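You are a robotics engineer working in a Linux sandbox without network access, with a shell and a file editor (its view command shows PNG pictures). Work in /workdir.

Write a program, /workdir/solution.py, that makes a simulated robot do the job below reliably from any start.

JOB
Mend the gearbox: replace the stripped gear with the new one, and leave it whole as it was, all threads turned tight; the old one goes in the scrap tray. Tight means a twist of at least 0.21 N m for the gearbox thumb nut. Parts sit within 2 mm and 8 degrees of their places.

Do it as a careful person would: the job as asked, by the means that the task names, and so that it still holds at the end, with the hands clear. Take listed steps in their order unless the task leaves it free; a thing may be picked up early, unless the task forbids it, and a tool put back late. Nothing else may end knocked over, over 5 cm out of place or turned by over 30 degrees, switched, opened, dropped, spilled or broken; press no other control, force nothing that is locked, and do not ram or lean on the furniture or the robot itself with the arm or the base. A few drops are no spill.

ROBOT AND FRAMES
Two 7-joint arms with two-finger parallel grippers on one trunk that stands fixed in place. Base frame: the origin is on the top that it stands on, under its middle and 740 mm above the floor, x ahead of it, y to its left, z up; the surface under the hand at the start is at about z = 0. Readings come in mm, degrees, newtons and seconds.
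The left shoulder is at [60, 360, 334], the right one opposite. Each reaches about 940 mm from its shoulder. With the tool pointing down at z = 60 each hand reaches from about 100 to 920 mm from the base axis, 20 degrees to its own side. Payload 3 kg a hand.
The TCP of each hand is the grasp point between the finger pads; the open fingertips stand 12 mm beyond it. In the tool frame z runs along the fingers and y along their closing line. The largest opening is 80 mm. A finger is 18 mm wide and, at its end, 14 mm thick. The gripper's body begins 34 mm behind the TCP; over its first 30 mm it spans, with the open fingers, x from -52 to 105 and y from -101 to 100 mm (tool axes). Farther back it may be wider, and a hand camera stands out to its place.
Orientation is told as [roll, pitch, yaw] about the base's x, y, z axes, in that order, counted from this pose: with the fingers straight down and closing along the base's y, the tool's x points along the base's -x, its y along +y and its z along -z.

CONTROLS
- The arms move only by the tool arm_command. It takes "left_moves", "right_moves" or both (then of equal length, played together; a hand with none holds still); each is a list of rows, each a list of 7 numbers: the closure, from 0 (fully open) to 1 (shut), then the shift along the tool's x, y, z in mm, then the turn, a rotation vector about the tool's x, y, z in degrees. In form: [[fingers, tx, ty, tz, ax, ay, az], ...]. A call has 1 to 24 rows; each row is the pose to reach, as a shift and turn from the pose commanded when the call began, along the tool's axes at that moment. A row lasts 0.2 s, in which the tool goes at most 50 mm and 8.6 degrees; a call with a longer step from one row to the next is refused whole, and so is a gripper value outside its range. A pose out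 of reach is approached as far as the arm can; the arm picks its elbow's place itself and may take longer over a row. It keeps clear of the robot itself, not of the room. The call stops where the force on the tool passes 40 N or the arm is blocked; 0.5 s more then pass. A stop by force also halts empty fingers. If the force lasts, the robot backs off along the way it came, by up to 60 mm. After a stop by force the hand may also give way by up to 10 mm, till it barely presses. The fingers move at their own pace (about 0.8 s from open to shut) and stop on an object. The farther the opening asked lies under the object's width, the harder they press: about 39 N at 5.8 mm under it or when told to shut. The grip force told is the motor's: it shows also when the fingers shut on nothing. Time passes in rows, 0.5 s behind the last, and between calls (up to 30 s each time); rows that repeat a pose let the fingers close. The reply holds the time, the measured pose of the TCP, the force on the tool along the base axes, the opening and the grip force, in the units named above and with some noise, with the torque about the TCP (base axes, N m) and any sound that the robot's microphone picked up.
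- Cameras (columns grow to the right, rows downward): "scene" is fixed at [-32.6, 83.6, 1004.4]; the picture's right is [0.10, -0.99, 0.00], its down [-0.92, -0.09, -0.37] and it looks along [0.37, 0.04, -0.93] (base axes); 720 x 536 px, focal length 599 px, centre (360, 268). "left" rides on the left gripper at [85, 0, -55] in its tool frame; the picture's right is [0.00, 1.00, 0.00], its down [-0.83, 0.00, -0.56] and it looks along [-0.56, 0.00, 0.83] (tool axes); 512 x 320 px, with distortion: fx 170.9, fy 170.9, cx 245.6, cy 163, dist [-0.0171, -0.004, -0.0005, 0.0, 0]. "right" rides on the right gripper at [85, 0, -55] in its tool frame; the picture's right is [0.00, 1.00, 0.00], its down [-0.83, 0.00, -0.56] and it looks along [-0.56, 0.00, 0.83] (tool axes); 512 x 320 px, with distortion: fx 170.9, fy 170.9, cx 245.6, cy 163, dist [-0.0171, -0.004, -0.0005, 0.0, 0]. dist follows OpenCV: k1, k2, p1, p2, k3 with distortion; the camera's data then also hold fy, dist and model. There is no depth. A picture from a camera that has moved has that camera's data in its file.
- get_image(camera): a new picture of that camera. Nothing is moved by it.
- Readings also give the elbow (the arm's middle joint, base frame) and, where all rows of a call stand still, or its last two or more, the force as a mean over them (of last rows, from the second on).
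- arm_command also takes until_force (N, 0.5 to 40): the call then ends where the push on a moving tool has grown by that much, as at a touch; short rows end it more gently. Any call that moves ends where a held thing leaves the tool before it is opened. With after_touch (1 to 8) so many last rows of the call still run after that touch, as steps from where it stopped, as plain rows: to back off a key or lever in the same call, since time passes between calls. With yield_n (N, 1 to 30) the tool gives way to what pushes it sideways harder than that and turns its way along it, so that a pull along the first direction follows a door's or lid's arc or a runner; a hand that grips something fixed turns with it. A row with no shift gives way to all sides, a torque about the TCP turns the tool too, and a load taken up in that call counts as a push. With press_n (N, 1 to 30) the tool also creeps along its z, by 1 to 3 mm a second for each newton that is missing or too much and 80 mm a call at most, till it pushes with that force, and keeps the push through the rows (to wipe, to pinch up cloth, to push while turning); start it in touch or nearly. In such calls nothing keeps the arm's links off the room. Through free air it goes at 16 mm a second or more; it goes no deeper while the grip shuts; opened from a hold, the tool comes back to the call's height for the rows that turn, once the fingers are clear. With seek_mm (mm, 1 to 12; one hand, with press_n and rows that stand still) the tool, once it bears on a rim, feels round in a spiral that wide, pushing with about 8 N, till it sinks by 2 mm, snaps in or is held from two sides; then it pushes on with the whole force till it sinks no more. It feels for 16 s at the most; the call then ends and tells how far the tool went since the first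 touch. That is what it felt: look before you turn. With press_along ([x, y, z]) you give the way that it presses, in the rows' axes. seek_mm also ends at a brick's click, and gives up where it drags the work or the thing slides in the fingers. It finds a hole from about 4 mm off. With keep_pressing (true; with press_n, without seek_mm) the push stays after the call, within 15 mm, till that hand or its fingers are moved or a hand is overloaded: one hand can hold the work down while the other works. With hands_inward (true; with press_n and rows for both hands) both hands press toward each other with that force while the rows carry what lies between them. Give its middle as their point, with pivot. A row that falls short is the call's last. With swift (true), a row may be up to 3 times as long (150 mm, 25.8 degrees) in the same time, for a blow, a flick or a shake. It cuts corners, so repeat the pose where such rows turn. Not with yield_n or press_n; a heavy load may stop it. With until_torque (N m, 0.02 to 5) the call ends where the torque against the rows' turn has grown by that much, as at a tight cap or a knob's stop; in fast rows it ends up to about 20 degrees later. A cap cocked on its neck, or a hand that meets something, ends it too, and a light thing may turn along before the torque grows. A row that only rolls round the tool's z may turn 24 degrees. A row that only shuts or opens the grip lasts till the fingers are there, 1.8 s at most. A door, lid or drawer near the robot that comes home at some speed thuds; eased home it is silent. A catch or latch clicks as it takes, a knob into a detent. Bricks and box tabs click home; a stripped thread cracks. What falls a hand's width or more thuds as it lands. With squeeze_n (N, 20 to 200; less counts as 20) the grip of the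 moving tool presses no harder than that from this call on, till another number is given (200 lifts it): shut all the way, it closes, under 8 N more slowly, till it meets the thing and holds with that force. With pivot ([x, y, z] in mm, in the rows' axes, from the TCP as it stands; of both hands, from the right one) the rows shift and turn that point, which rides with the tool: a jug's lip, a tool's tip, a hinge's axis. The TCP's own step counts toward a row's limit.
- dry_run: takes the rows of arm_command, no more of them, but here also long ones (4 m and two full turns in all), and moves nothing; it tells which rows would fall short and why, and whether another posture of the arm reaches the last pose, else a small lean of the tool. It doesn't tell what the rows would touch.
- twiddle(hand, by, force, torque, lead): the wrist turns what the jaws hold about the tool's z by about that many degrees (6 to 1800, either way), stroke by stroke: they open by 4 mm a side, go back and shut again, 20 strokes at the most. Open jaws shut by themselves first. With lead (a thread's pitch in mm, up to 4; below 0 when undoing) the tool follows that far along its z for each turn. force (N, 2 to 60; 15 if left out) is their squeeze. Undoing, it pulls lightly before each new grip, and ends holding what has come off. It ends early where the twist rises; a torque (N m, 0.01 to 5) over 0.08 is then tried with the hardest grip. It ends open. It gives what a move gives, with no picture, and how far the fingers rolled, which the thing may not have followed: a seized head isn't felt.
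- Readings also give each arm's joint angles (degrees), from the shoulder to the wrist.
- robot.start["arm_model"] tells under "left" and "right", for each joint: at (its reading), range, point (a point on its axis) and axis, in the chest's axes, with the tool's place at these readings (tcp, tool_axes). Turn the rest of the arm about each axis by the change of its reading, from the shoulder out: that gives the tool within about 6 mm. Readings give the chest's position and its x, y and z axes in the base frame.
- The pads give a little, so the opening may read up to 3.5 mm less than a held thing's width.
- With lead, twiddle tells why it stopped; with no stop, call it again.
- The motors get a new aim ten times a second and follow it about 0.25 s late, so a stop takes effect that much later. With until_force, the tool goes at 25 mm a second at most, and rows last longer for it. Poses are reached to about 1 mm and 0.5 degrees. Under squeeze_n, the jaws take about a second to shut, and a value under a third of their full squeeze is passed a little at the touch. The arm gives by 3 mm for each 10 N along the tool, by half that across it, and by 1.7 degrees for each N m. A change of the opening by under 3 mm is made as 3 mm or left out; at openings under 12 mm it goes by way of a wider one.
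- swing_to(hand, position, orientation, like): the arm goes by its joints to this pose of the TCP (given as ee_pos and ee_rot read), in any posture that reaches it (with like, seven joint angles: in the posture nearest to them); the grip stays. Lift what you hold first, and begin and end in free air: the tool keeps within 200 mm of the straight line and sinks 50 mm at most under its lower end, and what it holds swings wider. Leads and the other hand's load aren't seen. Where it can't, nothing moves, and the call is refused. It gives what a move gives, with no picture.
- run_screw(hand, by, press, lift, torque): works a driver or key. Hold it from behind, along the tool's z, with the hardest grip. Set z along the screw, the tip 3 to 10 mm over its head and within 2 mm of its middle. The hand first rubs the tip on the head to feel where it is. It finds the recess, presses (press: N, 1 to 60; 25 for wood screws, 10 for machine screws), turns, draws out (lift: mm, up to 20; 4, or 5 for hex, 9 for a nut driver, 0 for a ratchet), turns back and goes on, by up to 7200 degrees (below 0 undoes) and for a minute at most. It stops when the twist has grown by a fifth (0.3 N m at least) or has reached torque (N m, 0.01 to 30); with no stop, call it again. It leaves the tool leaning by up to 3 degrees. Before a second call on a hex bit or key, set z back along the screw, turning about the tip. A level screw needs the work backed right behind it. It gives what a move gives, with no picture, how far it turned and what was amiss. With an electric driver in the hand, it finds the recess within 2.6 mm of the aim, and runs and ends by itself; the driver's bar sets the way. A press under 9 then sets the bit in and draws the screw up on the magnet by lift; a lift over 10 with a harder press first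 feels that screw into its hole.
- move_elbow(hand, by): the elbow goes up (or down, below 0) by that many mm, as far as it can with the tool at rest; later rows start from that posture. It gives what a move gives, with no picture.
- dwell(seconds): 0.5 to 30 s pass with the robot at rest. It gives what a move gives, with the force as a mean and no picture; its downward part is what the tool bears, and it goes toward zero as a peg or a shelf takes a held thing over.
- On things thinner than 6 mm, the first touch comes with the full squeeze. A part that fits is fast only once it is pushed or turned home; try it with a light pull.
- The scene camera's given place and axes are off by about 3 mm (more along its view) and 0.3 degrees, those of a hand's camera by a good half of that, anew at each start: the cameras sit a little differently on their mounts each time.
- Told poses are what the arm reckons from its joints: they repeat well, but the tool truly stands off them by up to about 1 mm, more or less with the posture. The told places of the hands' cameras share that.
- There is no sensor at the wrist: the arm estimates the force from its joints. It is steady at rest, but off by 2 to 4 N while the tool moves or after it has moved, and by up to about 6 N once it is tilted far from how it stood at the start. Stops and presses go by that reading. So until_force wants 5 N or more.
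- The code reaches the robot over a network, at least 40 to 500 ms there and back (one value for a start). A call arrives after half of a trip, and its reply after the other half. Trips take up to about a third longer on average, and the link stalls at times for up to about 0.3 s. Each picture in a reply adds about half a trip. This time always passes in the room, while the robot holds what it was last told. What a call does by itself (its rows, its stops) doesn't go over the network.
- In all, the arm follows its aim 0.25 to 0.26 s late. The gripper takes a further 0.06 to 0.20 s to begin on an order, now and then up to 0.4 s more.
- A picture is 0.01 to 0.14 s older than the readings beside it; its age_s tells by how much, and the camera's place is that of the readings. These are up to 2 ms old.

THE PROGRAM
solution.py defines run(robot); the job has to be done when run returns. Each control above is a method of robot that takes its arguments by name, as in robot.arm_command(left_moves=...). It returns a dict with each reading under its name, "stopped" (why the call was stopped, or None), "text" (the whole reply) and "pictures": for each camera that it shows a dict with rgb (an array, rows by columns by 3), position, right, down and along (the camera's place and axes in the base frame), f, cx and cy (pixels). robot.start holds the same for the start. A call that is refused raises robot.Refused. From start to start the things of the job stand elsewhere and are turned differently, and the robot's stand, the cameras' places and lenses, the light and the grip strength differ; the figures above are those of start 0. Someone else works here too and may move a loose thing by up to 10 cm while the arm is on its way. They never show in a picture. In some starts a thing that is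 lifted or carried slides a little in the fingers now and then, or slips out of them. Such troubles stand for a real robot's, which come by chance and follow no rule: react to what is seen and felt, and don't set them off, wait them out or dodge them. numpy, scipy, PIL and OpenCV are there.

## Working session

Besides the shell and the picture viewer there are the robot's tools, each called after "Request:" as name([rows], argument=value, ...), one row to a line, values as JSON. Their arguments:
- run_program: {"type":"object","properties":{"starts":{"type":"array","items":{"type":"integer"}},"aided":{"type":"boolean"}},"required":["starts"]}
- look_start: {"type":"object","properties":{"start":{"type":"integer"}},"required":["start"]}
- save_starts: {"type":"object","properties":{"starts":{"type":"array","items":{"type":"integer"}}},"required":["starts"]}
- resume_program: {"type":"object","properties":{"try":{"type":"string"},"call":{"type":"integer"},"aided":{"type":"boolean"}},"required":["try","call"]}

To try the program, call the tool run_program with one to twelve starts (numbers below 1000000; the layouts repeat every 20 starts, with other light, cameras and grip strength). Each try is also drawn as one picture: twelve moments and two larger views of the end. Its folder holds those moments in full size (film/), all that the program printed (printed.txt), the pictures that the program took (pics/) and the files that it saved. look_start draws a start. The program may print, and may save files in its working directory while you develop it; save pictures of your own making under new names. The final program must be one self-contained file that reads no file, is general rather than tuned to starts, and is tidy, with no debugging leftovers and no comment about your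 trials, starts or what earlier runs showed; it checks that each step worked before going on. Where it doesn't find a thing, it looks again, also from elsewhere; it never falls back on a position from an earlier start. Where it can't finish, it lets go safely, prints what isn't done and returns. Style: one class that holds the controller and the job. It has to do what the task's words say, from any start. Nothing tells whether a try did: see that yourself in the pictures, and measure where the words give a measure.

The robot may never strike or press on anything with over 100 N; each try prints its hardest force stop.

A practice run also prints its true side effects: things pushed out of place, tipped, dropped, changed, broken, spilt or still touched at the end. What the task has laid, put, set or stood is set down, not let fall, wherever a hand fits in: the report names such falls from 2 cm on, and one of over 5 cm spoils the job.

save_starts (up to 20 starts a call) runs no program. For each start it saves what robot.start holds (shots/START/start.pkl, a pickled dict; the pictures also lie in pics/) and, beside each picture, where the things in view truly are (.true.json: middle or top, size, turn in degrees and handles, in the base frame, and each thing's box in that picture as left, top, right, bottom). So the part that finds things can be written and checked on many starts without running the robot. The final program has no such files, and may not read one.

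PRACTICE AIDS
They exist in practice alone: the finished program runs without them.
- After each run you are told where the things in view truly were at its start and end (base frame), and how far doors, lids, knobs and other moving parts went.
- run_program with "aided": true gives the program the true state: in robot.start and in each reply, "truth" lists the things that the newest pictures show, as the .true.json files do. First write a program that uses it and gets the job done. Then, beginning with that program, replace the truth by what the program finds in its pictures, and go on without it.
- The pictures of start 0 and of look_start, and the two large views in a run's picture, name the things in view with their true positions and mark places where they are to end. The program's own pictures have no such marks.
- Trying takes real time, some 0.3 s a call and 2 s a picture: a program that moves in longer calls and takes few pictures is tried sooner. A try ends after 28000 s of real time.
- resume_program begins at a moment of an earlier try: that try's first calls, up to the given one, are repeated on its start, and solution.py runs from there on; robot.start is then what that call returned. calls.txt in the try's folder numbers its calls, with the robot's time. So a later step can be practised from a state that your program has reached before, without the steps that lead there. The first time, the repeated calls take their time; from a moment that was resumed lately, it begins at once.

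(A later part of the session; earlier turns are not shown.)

View /tmp/g1.png

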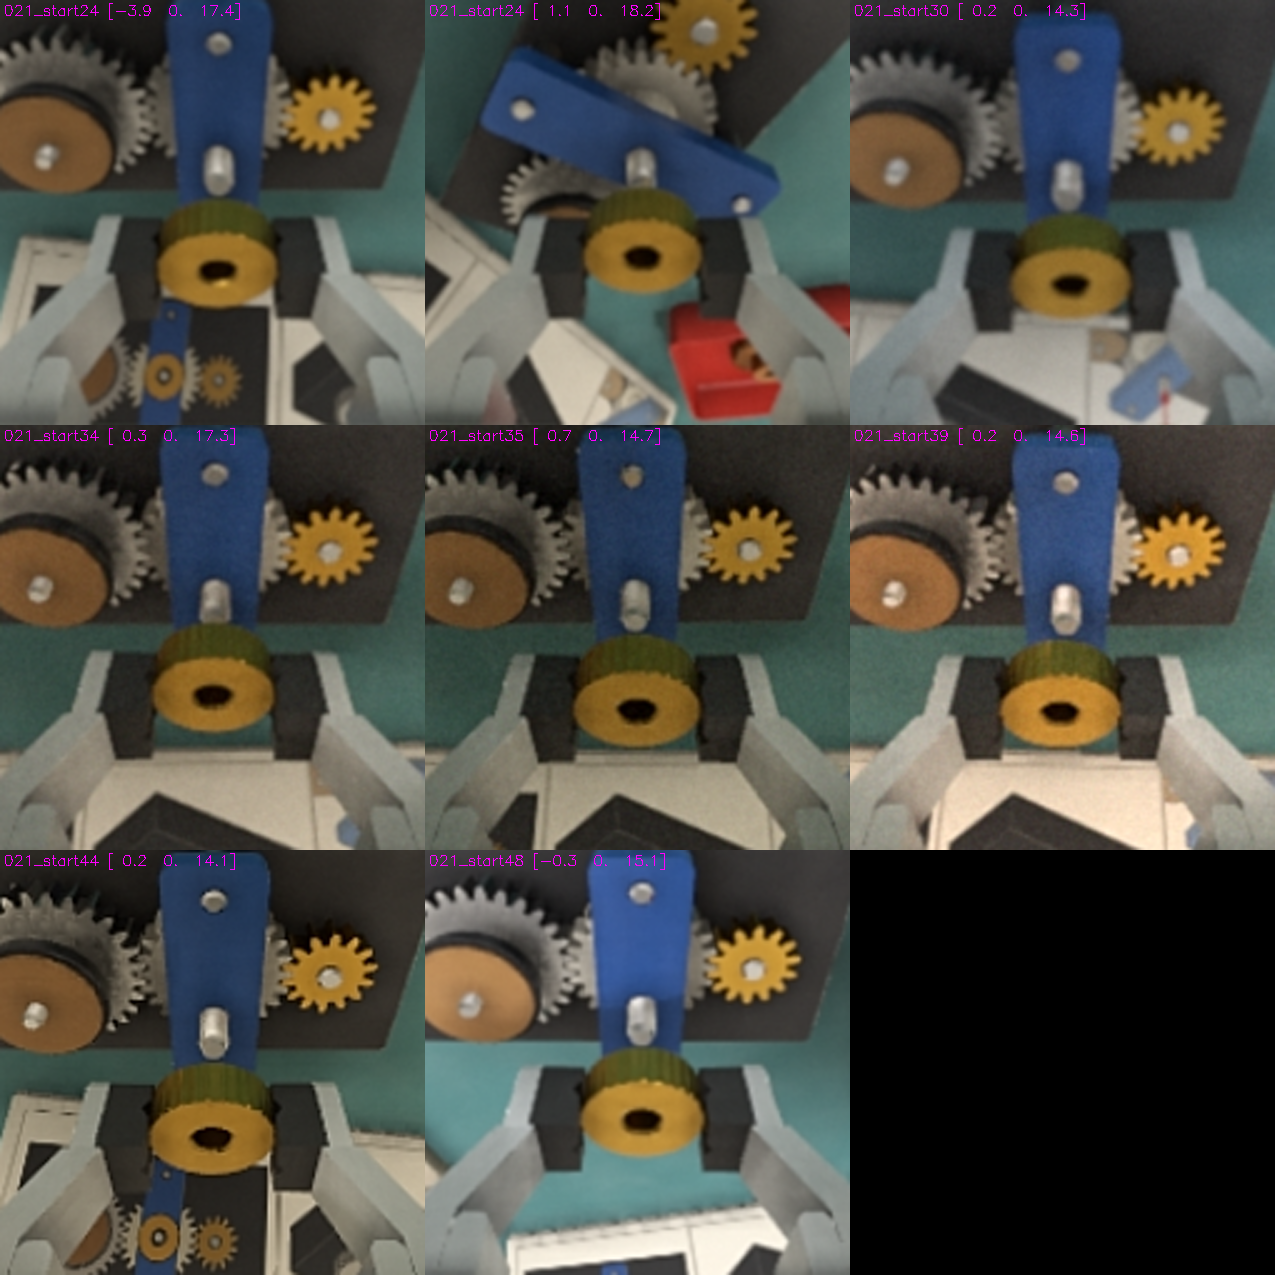

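```bash
cd /workdir/dev; cat > g2.py <<'E'
import glob,re,os
for f in sorted(glob.glob('/workdir/runs/0[0-2]*_start*/log.txt')):
    L=open(f).read().split('\n'); last=None
    for k,l in enumerate(L):
        if l.startswith('> measure_grasp'):
            j=k+1; fits=[]
            while j<len(L) and L[j].startswith('      fit'): fits.append(L[j]); j+=1
            if j<len(L) and L[j].startswith('   grasp') and last:
                g=[float(x) for x in re.findall(r'-?\d+\.?\d*',L[j].split(']')[0])]
                d=[g[0]-last[0],g[2]-last[2]]
                nx=[x for x in L[j+1:j+6] if x.startswith('   #')]
                seek=any('seek' in x for x in L[j+1:j+8])
                if max(map(abs,d))>0.5 or seek: print(f.split('/')[3],fits[0].split(' 1 q')[0][10:],'d %.1f %.1f'%tuple(d),'q',[x.split(' q ')[1][:4] for x in fits],'SEEK' if seek else '')
        if l.startswith('   grasp'): last=[float(x) for x in re.findall(r'-?\d+\.?\d*',l.split(']')[0])]
E
python g2.py; grep -l measure_grasp ../runs/*/log.txt | wc -l;  cat ../runs/*/log.txt | grep -c "> measure_grasp"
```

```text
013_start13 bridge bar d 0.0 2.1 q ['0.86'] 
013_start9 new gear d 2.0 0.0 q ['0.69', '0.75', '0.31', '0.78', '0.36', '0.42', '0.74', '0.65', '0.28', '0.55', '0.44', '0.31', '0.41', '0.27', '0.32', '0.20', '0.63', '0.40', '0.57', '0.56', '0.27', '0.73', '0.35', '0.37', '0.38', '0.57', '0.22'] 
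013_start9 thumb nut d 0.0 0.9 q ['0.87'] 
014_start1 new gear d 0.0 0.0 q ['0.83'] SEEK
014_start1 bridge bar d 0.0 0.0 q ['0.86'] SEEK
014_start2 new gear d 0.0 6.1 q ['0.35', '0.89'] 
014_start2 bridge bar d 0.0 2.0 q ['0.88'] 
014_start2 thumb nut d 0.0 2.5 q ['0.95'] SEEK
014_start3 bridge bar d 0.0 0.0 q ['0.87'] SEEK
014_start4 new gear d -0.4 0.7 q ['0.75', '0.79', '0.31', '0.70', '0.34', '0.23', '0.76', '0.69', '0.30', '0.65', '0.38', '0.29', '0.51', '0.25', '0.36', '0.21', '0.73', '0.29', '0.53', '0.30', '0.20', '0.32', '0.32', '0.29', '0.16', '0.51', '0.20'] 
014_start4 bridge bar d 0.0 0.0 q ['0.88'] SEEK
014_start4 thumb nut d 0.0 0.0 q ['0.84'] SEEK
014_start5 new gear d 1.6 0.1 q ['0.76', '0.74', '0.29', '0.80', '0.26', '0.36', '0.73', '0.72', '0.27', '0.62', '0.52', '0.31', '0.38', '0.28', '0.30', '0.22', '0.83'] SEEK
014_start5 bridge bar d -1.1 0.0 q ['0.79', '0.46', '0.29', '0.48', '0.46', '0.20', '0.81', '0.72', '0.68', '0.47', '0.48', '0.43', '0.35', '0.48', '0.35', '0.52', '0.52', '0.48', '0.20', '0.69', '0.61', '0.35', '0.83'] SEEK
014_start6 new gear d 0.0 0.9 q ['0.84'] SEEK
014_start7 new gear d 0.0 0.9 q ['0.74', '0.73', '0.35', '0.69', '0.35', '0.37', '0.72', '0.70', '0.21', '0.58', '0.39', '0.28', '0.43', '0.23', '0.25', '0.17', '0.63', '0.32', '0.54', '0.55', '0.34', '0.63', '0.32', '0.40', '0.31', '0.51', '0.54'] SEEK
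014_start7 thumb nut d 2.7 -0.9 q ['0.76', '0.79', '0.50', '0.81'] SEEK
016_start1 new gear d 0.0 0.0 q ['0.74', '0.73', '0.28', '0.74', '0.37', '0.30', '0.71', '0.72', '0.25', '0.58', '0.45', '0.28', '0.40', '0.21', '0.31', '0.74', '0.67', '0.42', '0.49', '0.27', '0.37', '0.42', '0.24', '0.36', '0.30', '0.46', '0.29'] SEEK
016_start1 thumb nut d 0.0 0.0 q ['0.83'] SEEK
016_start4 bridge bar d 0.0 1.9 q ['0.84'] 
016_start8 thumb nut d 0.0 0.0 q ['0.87'] SEEK
021_start24 bridge bar d 0.0 3.4 q ['0.77', '0.83'] 
021_start24 thumb nut d -4.1 2.9 q ['0.73', '0.77', '0.52', '0.68', '0.44', '0.50', '0.78', '0.81'] 
021_start24 thumb nut d 1.1 3.4 q ['0.93'] SEEK
021_start30 bridge bar d 0.0 0.0 q ['0.86'] SEEK
021_start30 thumb nut d 0.0 0.0 q ['0.83'] SEEK
021_start34 bridge bar d 0.0 0.0 q ['0.92'] SEEK
021_start34 thumb nut d 0.0 2.0 q ['0.88'] 
021_start35 new gear d 1.1 3.1 q ['0.66', '0.67', '0.24', '0.66', '0.66', '0.33', '0.17', '0.67', '0.63'] SEEK
021_start39 thumb nut d 0.0 0.0 q ['0.87'] SEEK
021_start44 new gear d 0.0 0.0 q ['0.84'] SEEK
021_start44 bridge bar d 0.0 -0.8 q ['0.84'] SEEK
021_start44 thumb nut d 0.0 0.0 q ['0.89'] SEEK
021_start48 new gear d 0.0 5.4 q ['0.22', '0.82'] 
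021_start48 thumb nut d 0.0 0.0 q ['0.96'] SEEK
22
60
```

```bash
cd /workdir/dev; for r in 28 39; do n=$(grep -n "MISHAP" ../runs/021_start$r/log.txt | head -1 | cut -d: -f1); echo "== $r"; sed -n "$((n-16)),$((n+400))p" ../runs/021_start$r/log.txt | grep -v "fit new gear 3" | cut -c1-170 | head -60; done
```

```text
== 28
      fit gearbox 3 q 0.91 [255.8  95.5   0.2] yaw 72.7 tilt 0.0 | from [255.8  95.5  -0.2] yaw 72.7 tilt 0.0 [0.08, -0.17, 1.96, 0.06, 0.07, 0.05]
   #98 t208 l n9  [ 303.  -190.2  118.2] [-0.1, 0.6, -77.7] F [0.6, -1.4, -0.8] Tz -0.03 w 80.0 Ey 176 
   #99 look left w 80.0 tcp [303.0, -190.2, 118.2]
      fit new gear 1 q 0.98 [ 300.1 -164.8    3.7] yaw -0.2 tilt 0.2 | from [ 300.5 -165.2    2. ] yaw 0.0 tilt 0.0
      fit new gear 1 q 0.06 [ 268.9 -107.     1.9] yaw 0.0 tilt 0.6 | from [ 268.  -107.7    2. ] yaw 0.0 tilt 0.0
      fit new gear 1 q 0.13 [ 256.9 -243.2    3.7] yaw 0.6 tilt 0.4 | from [ 260.5 -240.2    2. ] yaw 0.0 tilt 0.0
      fit new gear 1 q 0.07 [ 395.6 -243.     3.3] yaw 0.9 tilt 0.3 | from [ 395.5 -240.2    2. ] yaw 0.0 tilt 0.0
   = [ 300.1 -164.8    3.7] yaw -0.2 tilt 0.2 mid [ 300.1 -164.7   14.7] TRUE []
> pick new gear
> reach_for new gear
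   = [ 300.1 -164.7   27.7] turn 2 lean [-0.2  0. ] play 14 w 24 bonus 0 strain 0 of 2160
   #100 t210 l n1  [ 303.  -189.8  118.1] [0.0, 0.4, -77.9] F [1.4, -0.5, -0.7] Tz -0.02 w 37.5 Ey 177 
   #101 t211 l n1  [ 300.2 -164.   119.7] [0.0, -0.4, -75.1] F [1.7, -2.5, -1.3] Tz -0.19 w 37.5 Ey 192 
   #102 t214 l n14 {'until_force': 14} [ 299.8 -165.    52.8] [0.0, -0.3, -75.2] F [0.8, 1.0, -0.3] Tz -0.11 w 37.5 Ey 161 
   #103 look left w 37.5 tcp [299.8, -165.0, 52.8]
      fit new gear 2 q 0.52 [ 299.9 -164.3    5. ] yaw -0.4 tilt 0.3 | from [ 300.1 -164.8    3.7] yaw -0.2 tilt 0.2
!! MISHAP the new gear is no longer where it was
   #104 t216 l n4  [ 299.4 -165.3   64.5] [0.0, -0.3, -75.2] F [1.9, -0.8, -1.7] Tz -0.17 w 37.5 Ey 166 
> bring new gear gearbox
> locate new gear
   #105 t217 l n4  [ 305.9 -189.2  120.1] [-0.2, 0.2, -77.4] F [0.3, 1.4, -2.5] Tz -0.01 w 37.5 Ey 177 
   #106 look left w 37.5 tcp [305.9, -189.2, 120.1]
   #107 t220 l n9  [ 324.9 -168.2  121.2] [-0.1, -0.1, -7.3] F [0.2, -1.9, -1.2] Tz -0.15 w 37.5 Ey 176 
   #108 look left w 37.5 tcp [324.9, -168.2, 121.2]
   #109 t224 l n18  [ 279.6 -178.6  119.1] [-0.1, 0.3, -147.8] F [2.3, -0.5, 0.3] Tz -0.06 w 37.5 Ey 195 
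   #110 look left w 37.5 tcp [279.6, -178.6, 119.1]
> search_askew new gear
   #111 t238 l n9  [ 275.9 -157.6  120. ] [-0.2, -0.2, -78.3] F [1.6, -1.7, 0.0] Tz -0.15 w 37.5 Ey 197 
   #112 look left w 37.5 tcp [275.9, -157.6, 120.0]
   #113 t240 l n9  [ 295.2 -137.8  120.4] [0.0, 0.1, -9.1] F [0.7, -0.9, -2.0] Tz -0.16 w 37.5 Ey 197 
   #114 look left w 37.5 tcp [295.2, -137.8, 120.4]
   #115 t244 l n18  [ 249.8 -147.   119.8] [0.1, 0.4, -149.0] F [1.0, -1.6, -1.1] Tz -0.09 w 37.5 Ey 211 
   #116 look left w 37.5 tcp [249.8, -147.0, 119.8]
> search_askew new gear
   #117 t258 l n10  [ 320.9 -259.5  120. ] [-0.2, 0.1, -78.7] F [0.9, 0.4, -1.0] Tz -0.09 w 37.5 Ey 138 
   #118 look left w 37.5 tcp [320.9, -259.5, 120.0]
   #119 t261 l n9  [ 340.2 -239.9  119.7] [0.2, 0.3, -8.6] F [0.4, -2.1, -1.3] Tz -0.02 w 37.5 Ey 133 
   #120 look left w 37.5 tcp [340.2, -239.9, 119.7]
   #121 t265 l n18  [ 294.1 -248.2  119.7] [0.5, 0.1, -149.0] F [1.3, -0.3, -0.5] Tz -0.1 w 37.5 Ey 157 
   #122 look left w 37.5 tcp [294.1, -248.2, 119.7]
> search_askew new gear
> survey new gear
   #123 t281 l n20  [350.1  50.1 330.4] [0.2, 20.1, 0.2] F [1.1, 1.1, -1.1] Tz -0.02 w 37.5 Ey 340 
   #124 look left w 37.5 tcp [350.1, 50.1, 330.4]
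      fit gearbox 1 q 0.61 [254.5  95.2   0. ] yaw 72.3 tilt 0.0 | from [255.  95.   0.] yaw 75.0 tilt 0.0
      fit new gear 1 q 0.74 [ 308.6 -236.6    1.9] yaw 2.1 tilt 0.7 | from [ 307.5 -237.5    2. ] yaw 0.0 tilt 0.0
      fit new gear 1 q 0.14 [ 417.8 -122.8    2.5] yaw 4.9 tilt 0.2 | from [ 415.  -122.5    2. ] yaw 0.0 tilt 0.0
      fit new gear 1 q 0.16 [ 416.9 -249.4    2.5] yaw -7.1 tilt 0.4 | from [ 412.5 -250.     2. ] yaw 0.0 tilt 0.0
      fit new gear 1 q 0.04 [  82.6 -230.     2. ] yaw 0.9 tilt 0.0 | from [  82.5 -230.     2. ] yaw 0.0 tilt 0.0
   #125 t288 l n13  [ 404.7 -119.5  119.5] [-0.1, -0.2, -90.4] F [0.7, 0.6, -0.5] Tz -0.13 w 37.5 Ey 214 
   #126 look left w 37.5 tcp [404.7, -119.5, 119.5]
   #127 t291 l n12  [ 444.9 -117.4  121. ] [0.3, 0.0, 5.2] F [1.0, 1.3, -0.1] Tz -0.01 w 37.5 Ey 188 
   #128 look left w 37.5 tcp [444.9, -117.4, 121.0]
   #129 t296 l n22  [ 396.8 -128.9  119.7] [0.2, 0.0, -160.3] F [1.0, -1.1, 0.2] Tz -0.02 w 37.5 Ey 228 
   #130 look left w 37.5 tcp [396.8, -128.9, 119.7]
> search_askew new gear
> survey new gear
   #131 t312 l n22  [349.   50.2 330. ] [-0.2, 19.7, 0.3] F [1.6, -0.5, -0.5] Tz -0.06 w 37.5 Ey 331 
   #132 look left w 37.5 tcp [349.0, 50.2, 330.0]
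      fit gearbox 1 q 0.62 [254.7  95.2   0. ] yaw 72.3 tilt 0.0 | from [255.  95.   0.] yaw 75.0 tilt 0.0
== 39
      fit gearbox 3 q 0.93 [309.4  67.4   0.1] yaw 90.7 tilt 0.0 | from [309.4  67.4   0.1] yaw 90.7 tilt 0.0 [1.34, -0.03, 0.03, 0.04, 0.1, 0.05]
   #102 t219 l n8  [ 316.3 -185.1  120.4] [-0.2, 0.1, -76.0] F [-1.3, 0.1, 0.5] Tz -0.28 w 80.1 Ey 191 
   #103 look left w 80.1 tcp [316.3, -185.1, 120.4]
      fit new gear 1 q 1.00 [ 307.1 -160.1    3.2] yaw 0.7 tilt 0.3 | from [ 306.6 -161.     2. ] yaw 0.0 tilt 0.0
      fit new gear 1 q 0.09 [ 278.8 -107.3    2.1] yaw 2.1 tilt 0.4 | from [ 279.1 -103.5    2. ] yaw 0.0 tilt 0.0
      fit new gear 1 q 0.18 [ 266.9 -239.5    4. ] yaw 7.1 tilt 0.7 | from [ 271.6 -236.     2. ] yaw 0.0 tilt 0.0
      fit new gear 1 q 0.17 [ 412.6 -237.5    3.1] yaw 3.5 tilt 0.2 | from [ 414.1 -233.5    2. ] yaw 0.0 tilt 0.0
   = [ 307.1 -160.1    3.2] yaw 0.7 tilt 0.3 mid [ 307.1 -160.1   14.2] TRUE []
> pick new gear
> reach_for new gear
   = [ 307.1 -160.    27.2] turn 2 lean [-0.3 -0.1] play 14 w 24 bonus 0 strain 0 of 2160
   #104 t222 l n1  [ 316.3 -184.6  120.5] [-0.2, -0.1, -76.3] F [-0.7, 0.9, 0.6] Tz -0.28 w 38.1 Ey 191 
   #105 t223 l n1  [ 306.5 -159.5  119.9] [-0.1, -0.1, -74.4] F [-1.4, -2.0, -0.5] Tz -0.03 w 38.1 Ey 204 
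   #106 t227 l n14 {'until_force': 14} [ 307.6 -160.5   52.1] [0.0, -0.4, -74.4] F [-0.1, 0.1, -0.6] Tz -0.03 w 38.1 Ey 175 
   #107 look left w 38.1 tcp [307.6, -160.5, 52.1]
      fit new gear 2 q 0.53 [ 307.  -159.9    3.9] yaw 0.7 tilt 0.3 | from [ 307.1 -160.1    3.2] yaw 0.7 tilt 0.3
!! MISHAP the new gear is no longer where it was
   #108 t228 l n3  [ 308.3 -160.    64.7] [0.0, -0.4, -74.3] F [-0.3, 0.2, -0.4] Tz -0.14 w 38.1 Ey 180 
> bring new gear gearbox
> locate new gear
   #109 t230 l n4  [ 312.6 -184.7  119. ] [-0.3, 0.2, -76.3] F [-0.1, -1.3, 0.3] Tz -0.15 w 38.1 Ey 190 
   #110 look left w 38.1 tcp [312.6, -184.7, 119.0]
   #111 t233 l n9  [ 331.7 -163.7  120.1] [0.1, -0.3, -6.4] F [-1.8, -1.6, 0.1] Tz -0.22 w 38.1 Ey 187 
   #112 look left w 38.1 tcp [331.7, -163.7, 120.1]
   #113 t238 l n18  [ 285.9 -173.1  120.1] [0.1, 0.1, -147.2] F [0.2, -1.8, -1.6] Tz -0.15 w 38.1 Ey 211 
   #114 look left w 38.1 tcp [285.9, -173.1, 120.1]
> search_askew new gear
> survey new gear
   #115 t254 l n19  [350.1  50.7 330.4] [0.1, 20.0, 0.4] F [-1.1, -1.4, -0.4] Tz -0.35 w 38.1 Ey 325 
   #116 look left w 38.1 tcp [350.1, 50.7, 330.4]
      fit gearbox 1 q 0.67 [308.5  66.9   0. ] yaw 90.8 tilt 0.0 | from [310.   67.5   0. ] yaw 90.0 tilt 0.0
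      fit new gear 1 q 0.70 [ 282.9 -239.2    1.9] yaw 1.9 tilt 0.6 | from [ 282.5 -240.     2. ] yaw 0.0 tilt 0.0
      fit new gear 1 q 0.14 [ 424.8 -114.5    2.3] yaw 3.4 tilt 0.3 | from [ 422.5 -115.     2. ] yaw 0.0 tilt 0.0
      fit new gear 1 q 0.13 [ 424.2 -240.3    3.7] yaw -5.4 tilt 0.5 | from [ 420.  -237.5    2. ] yaw 0.0 tilt 0.0
      fit new gear 1 q 0.07 [  82.7 -228.7    2.4] yaw -3.2 tilt 0.1 | from [  82.5 -227.5    2. ] yaw 0.0 tilt 0.0
   #117 t260 l n12  [ 284.7 -265.2  120.6] [0.0, -0.1, -81.4] F [-1.6, -0.3, -0.4] Tz -0.25 w 38.1 Ey 156 
   #118 look left w 38.1 tcp [284.7, -265.2, 120.6]
   #119 t263 l n9  [ 308.4 -244.2  120.2] [0.0, -0.1, -11.9] F [-1.8, -1.1, -1.1] Tz -0.06 w 38.1 Ey 156 
   #120 look left w 38.1 tcp [308.4, -244.2, 120.2]
   #121 t268 l n18  [ 260.3 -250.8  119.7] [-0.1, -0.2, -151.8] F [0.2, 0.9, -0.1] Tz 0.02 w 38.1 Ey 177 
   #122 look left w 38.1 tcp [260.3, -250.8, 119.7]
> search_askew new gear
   = [ 283.7 -233.8   12.5] yaw 1.4 tilt 18.3 mid [ 283.4 -237.2   22.9] TRUE []
> pick new gear
> reach_for new gear
   = [ 283.1 -241.3   35.3] turn -7 lean [18.2  1.7] play 14 w 24 bonus 0 strain 3 of 2532
   #123 t281 l n1  [ 260.3 -250.9  119.7] [-0.1, -0.2, -151.5] F [0.2, 0.7, -0.2] Tz 0.03 w 38.1 Ey 177 
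   #124 t284 l n9  [ 282.4 -240.8  119.8] [1.8, 18.2, -88.2] F [-1.0, -0.7, 0.0] Tz -0.11 w 38.1 Ey 130 
   #125 t287 l n12 {'until_force': 14} [ 282.5 -241.9   60.5] [1.9, 18.2, -88.4] F [-0.8, -0.5, 0.6] Tz -0.13 w 38.1 Ey 115 
   #126 look left w 38.1 tcp [282.5, -241.9, 60.5]
      fit new gear 4 q 0.33 [ 283.7 -234.2   11.7] yaw 2.4 tilt 18.7 | from [ 283.7 -233.8   12.5] yaw 1.4 tilt 18.3
!! MISHAP the new gear is no longer where it was
   #127 t289 l n4  [ 282.7 -241.3   72.8] [1.8, 18.2, -88.4] F [-0.3, -0.8, -1.2] Tz -0.02 w 38.1 Ey 119 
> bring new gear gearbox
> locate new gear
   #128 t291 l n6  [ 286.9 -258.8  120.4] [-0.1, 0.1, -81.5] F [-0.1, -0.5, 0.0] Tz -0.21 w 38.1 Ey 161 
   #129 look left w 38.1 tcp [286.9, -258.8, 120.4]
   #130 t294 l n9  [ 308.  -239.   119.6] [-0.1, 0.1, -11.1] F [0.2, -0.4, -0.1] Tz -0.09 w 38.1 Ey 159 
   #131 look left w 38.1 tcp [308.0, -239.0, 119.6]
   #132 t299 l n18  [ 262.1 -245.5  120. ] [0.1, 0.4, -152.0] F [-0.3, -1.0, -1.9] Tz -0.17 w 38.1 Ey 179 
```

```bash
cd /workdir/dev; for r in 35 44; do for n in $(grep -n "MISHAP" ../runs/021_start$r/log.txt | cut -d: -f1); do echo "== $r"; sed -n "$((n-12)),$((n+200))p" ../runs/021_start$r/log.txt | grep -v "      fit " | cut -c1-170 | head -28; done; done
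```

```text
== 35
> reach_for bridge bar
   = [308.9  13.3  75.2] turn -68 lean [0. 0.] play 4.5 w 26 bonus 150 strain 5 of 2
   #58 t146 r n1  [318.5  37.  119.5] [0.3, 0.1, 68.4] F [-0.5, 0.4, -1.4] Tz -0.21 w 30.0 Ey -262 
   #59 t149 r n9  [308.7  13.1 119.7] [0.4, -0.3, 0.4] F [0.3, 1.5, 0.1] Tz -0.12 w 30.0 Ey -268 
   #60 t151 r n4 {'until_force': 14} [309.1  13.3 100.5] [0.0, 0.2, 1.2] F [-0.2, -1.0, 0.4] Tz 0.01 w 30.0 Ey -258 
   #61 look right w 30.0 tcp [309.1, 13.3, 100.5]
   #62 t153 r n1  [308.8  13.9 100.5] [-0.4, -0.1, 0.7] F [0.5, 0.4, 1.5] Tz -0.08 w 30.0 Ey -257 
   #63 t156 r n11 {'until_force': 8} [309.1  14.2  75.4] [-0.4, -0.1, 0.6] F [-0.8, 0.7, 1.5] Tz 0.1 w 30.0 Ey -243 
   #64 t157 r n1  [309.   13.8  75.2] [-0.4, -0.1, 0.6] F [-1.4, -1.0, 1.8] Tz 0.09 w 25.4 Ey -243 
> lift
   #65 t159 r n9 {'until_force': 12} [308.6  13.6  88.7] [-0.3, -0.1, 0.7] F [-0.7, 0.5, -1.5] Tz -0.17 w 7.4 Ey -251 stopped in row 6 (right hand): the held thing left t
!! MISHAP the bridge bar has slipped out of the fingers
   #66 t161 r n1  [308.6  13.6  88.7] [-0.3, -0.1, 0.7] F [-0.8, 0.6, -1.4] Tz -0.16 w 36.3 Ey -251 
   #67 t162 r n4  [308.4  13.5 101.1] [-0.3, -0.1, 0.7] F [0.3, 0.8, -0.3] Tz -0.09 w 36.3 Ey -258 
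> bring bridge bar gearbox
> locate bridge bar
   #68 t166 r n11  [318.4  36.9 119.2] [0.0, 0.2, 68.5] F [-0.1, 0.4, 0.3] Tz -0.04 w 36.3 Ey -262 
   #69 look right w 36.3 tcp [318.4, 36.9, 119.2]
   = [308.9  13.7  62.9] yaw 90.7 tilt 0.0 mid [308.9  13.7  66.9] TRUE []
> pick bridge bar
> reach_for bridge bar
   = [308.9  13.7  74.9] turn -68 lean [-0.  0.] play 4.5 w 26 bonus 150 strain 5 of 2
   #70 t168 r n1  [318.4  36.7 119.2] [0.0, 0.2, 68.2] F [-0.3, 0.4, 0.3] Tz -0.04 w 30.4 Ey -262 
   #71 t170 r n9  [308.9  14.  120.2] [0.2, 0.0, 0.5] F [0.1, 1.4, 0.1] Tz -0.09 w 30.4 Ey -268 
   #72 t172 r n5 {'until_force': 14} [308.8  13.9 100. ] [-0.3, -0.2, 1.3] F [-1.0, 0.6, 1.6] Tz -0.05 w 30.4 Ey -257 
   #73 look right w 30.4 tcp [308.8, 13.9, 100.0]
   #74 t174 r n1  [308.9  13.6 100. ] [0.3, 0.1, 0.6] F [-0.6, 0.8, 1.7] Tz 0.0 w 30.4 Ey -258 
   #75 t177 r n11 {'until_force': 8} [308.9  13.5  75.2] [0.3, 0.1, 0.6] F [-1.0, 0.8, 1.3] Tz -0.01 w 30.4 Ey -244 
== 44
   #48 t119 r n1  [ 308.  -130.1   92.8] [0.4, 0.3, 54.7] F [0.2, 0.3, 0.2] Tz 0.13 w 26.5 Ey -306 
> lift
   #49 t121 r n4 {'until_force': 12} [ 307.9 -130.5  103.4] [0.4, 0.3, 54.7] F [-0.2, 0.0, -1.0] Tz -0.02 w 26.5 Ey -312 
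   grasp [-0.2  0.  13.7] [0. 0. 0.]
> park
> set_down
   = [230.   40.   13.7] turn 11 lean [0. 0.] play 8 w 26 bonus 8 strain 1 of 240
   #50 t123 r n8  [229.6  40.9 119. ] [-0.4, 0.2, 90.0] F [-0.4, -0.6, 1.0] Tz 0.01 w 26.5 Ey -265 
   #51 t128 r n19 {'until_force': 10} [230.1  41.1  26.7] [-0.4, 0.2, 89.9] F [-0.2, 0.4, 1.1] Tz 0.15 w 0.0 Ey -202 stopped in row 19 (right hand): the held thing left t
!! MISHAP the thumb nut has slipped out of the fingers
   #52 t129 r n1  [230.   41.1  26.7] [-0.4, 0.2, 89.9] F [-0.1, 0.5, 1.0] Tz 0.16 w 35.9 Ey -202 
   #53 t131 r n4  [230.6  40.9  38.4] [-0.4, 0.2, 89.9] F [-0.7, 0.5, -1.3] Tz 0.01 w 35.9 Ey -211 
> bring thumb nut gearbox
> locate thumb nut
   #54 t133 r n6  [234.3  66.1 120.4] [0.1, 0.3, 78.7] F [-0.3, 0.9, -0.2] Tz 0.0 w 35.9 Ey -253 
   #55 look right w 35.9 tcp [234.3, 66.1, 120.4]
   #56 t136 r n9  [209.4  54.  119.9] [-0.3, -0.1, 149.5] F [-0.7, -1.5, 0.6] Tz 0.06 w 35.9 Ey -264 
   #57 look right w 35.9 tcp [209.4, 54.0, 119.9]
   #58 t140 r n18  [254.5  44.7 120.1] [0.0, 0.1, 8.7] F [-0.7, 0.9, 1.4] Tz 0.01 w 35.9 Ey -259 
   #59 look right w 35.9 tcp [254.5, 44.7, 120.1]
> search_askew thumb nut
   = [229.9  40.8   0.2] yaw 178.2 tilt 0.5 mid [229.9  40.8   7.2] TRUE []
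> bring bridge bar gearbox
> locate bridge bar
   #60 t153 r n7  [ 323.3 -109.6  120. ] [0.2, -0.2, 55.1] F [-0.8, 0.5, -0.5] Tz 0.12 w 35.9 Ey -314 
   #61 look right w 35.9 tcp [323.3, -109.6, 120.0]
   = [ 307.9 -130.6   63.5] yaw 99.2 tilt 0.0 mid [ 307.9 -130.6   67.5] TRUE []
> pick bridge bar
== 44
> reach_for bridge bar
   = [ 307.9 -130.6   75.5] turn -46 lean [0. 0.] play 4.5 w 26 bonus 150 strain 3 of 2
   #62 t154 r n1  [ 323.2 -109.2  119.9] [0.1, 0.0, 54.8] F [-0.9, 0.5, -0.4] Tz 0.12 w 30.0 Ey -314 
   #63 t156 r n6  [ 307.8 -131.1  120.4] [-0.2, -0.3, 9.0] F [1.2, 0.7, -1.0] Tz 0.15 w 30.0 Ey -321 
   #64 t158 r n4 {'until_force': 14} [ 307.7 -130.2  100.5] [0.2, 0.0, 9.3] F [0.1, -0.1, 0.3] Tz 0.04 w 30.0 Ey -310 
   #65 look right w 30.0 tcp [307.7, -130.2, 100.5]
   #66 t159 r n1  [ 307.7 -130.3  100.6] [0.2, 0.0, 9.3] F [0.1, -0.2, 0.4] Tz 0.03 w 30.0 Ey -310 
   #67 t162 r n11 {'until_force': 8} [ 308.1 -130.6   75.6] [0.2, 0.0, 9.3] F [-0.1, 0.3, 0.5] Tz 0.1 w 30.0 Ey -299 
   #68 t164 r n1  [ 308.  -130.5   75.6] [0.2, 0.0, 9.3] F [-0.4, 1.0, 0.6] Tz 0.12 w 25.2 Ey -299 
> lift
   #69 t166 r n9 {'until_force': 12} [ 307.9 -130.8   99.5] [0.2, 0.0, 9.4] F [-0.1, 0.4, -1.7] Tz -0.01 w 0.0 Ey -310 stopped in row 9 (right hand): the held thing left 
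!! MISHAP the bridge bar has slipped out of the fingers
   #70 t167 r n1  [ 307.8 -130.8   99.3] [0.2, 0.0, 9.3] F [-0.1, 0.3, -1.9] Tz 0.0 w 35.9 Ey -309 
   #71 t169 r n4  [ 307.7 -130.8  111.6] [0.2, 0.0, 9.3] F [-1.1, 0.2, -1.5] Tz 0.05 w 35.9 Ey -316 
> bring bridge bar gearbox
> locate bridge bar
   #72 t171 r n8  [ 322.9 -110.6  119.3] [0.0, 0.3, 54.8] F [-1.1, -0.9, 0.7] Tz -0.15 w 35.9 Ey -314 
   #73 look right w 35.9 tcp [322.9, -110.6, 119.3]
   = [ 307.8 -130.6   63.4] yaw 99.5 tilt 0.0 mid [ 307.8 -130.6   67.4] TRUE []
> pick bridge bar
> reach_for bridge bar
   = [ 307.8 -130.6   75.4] turn -45 lean [0. 0.] play 4.5 w 26 bonus 150 strain 3 of 2
   #74 t173 r n1  [ 322.9 -110.6  119.4] [-0.1, 0.2, 54.6] F [-1.1, -0.8, 0.6] Tz -0.15 w 30.0 Ey -314 
   #75 t175 r n6  [ 308.  -130.3  120.3] [0.4, -0.3, 9.3] F [0.1, -0.3, -0.3] Tz -0.17 w 30.0 Ey -321 
   #76 t176 r n4 {'until_force': 14} [ 307.2 -130.9  100.4] [0.1, 0.1, 9.6] F [0.1, -1.4, 1.3] Tz 0.16 w 30.0 Ey -310 
   #77 look right w 30.0 tcp [307.2, -130.9, 100.4]
   #78 t178 r n1  [ 307.6 -130.3  100.5] [0.1, 0.1, 9.6] F [0.0, -1.1, 0.7] Tz 0.12 w 30.0 Ey -310 
   #79 t181 r n11 {'until_force': 8} [ 307.8 -129.8   75.7] [0.1, 0.1, 9.6] F [-1.0, -1.2, 0.3] Tz 0.18 w 30.0 Ey -299 
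```

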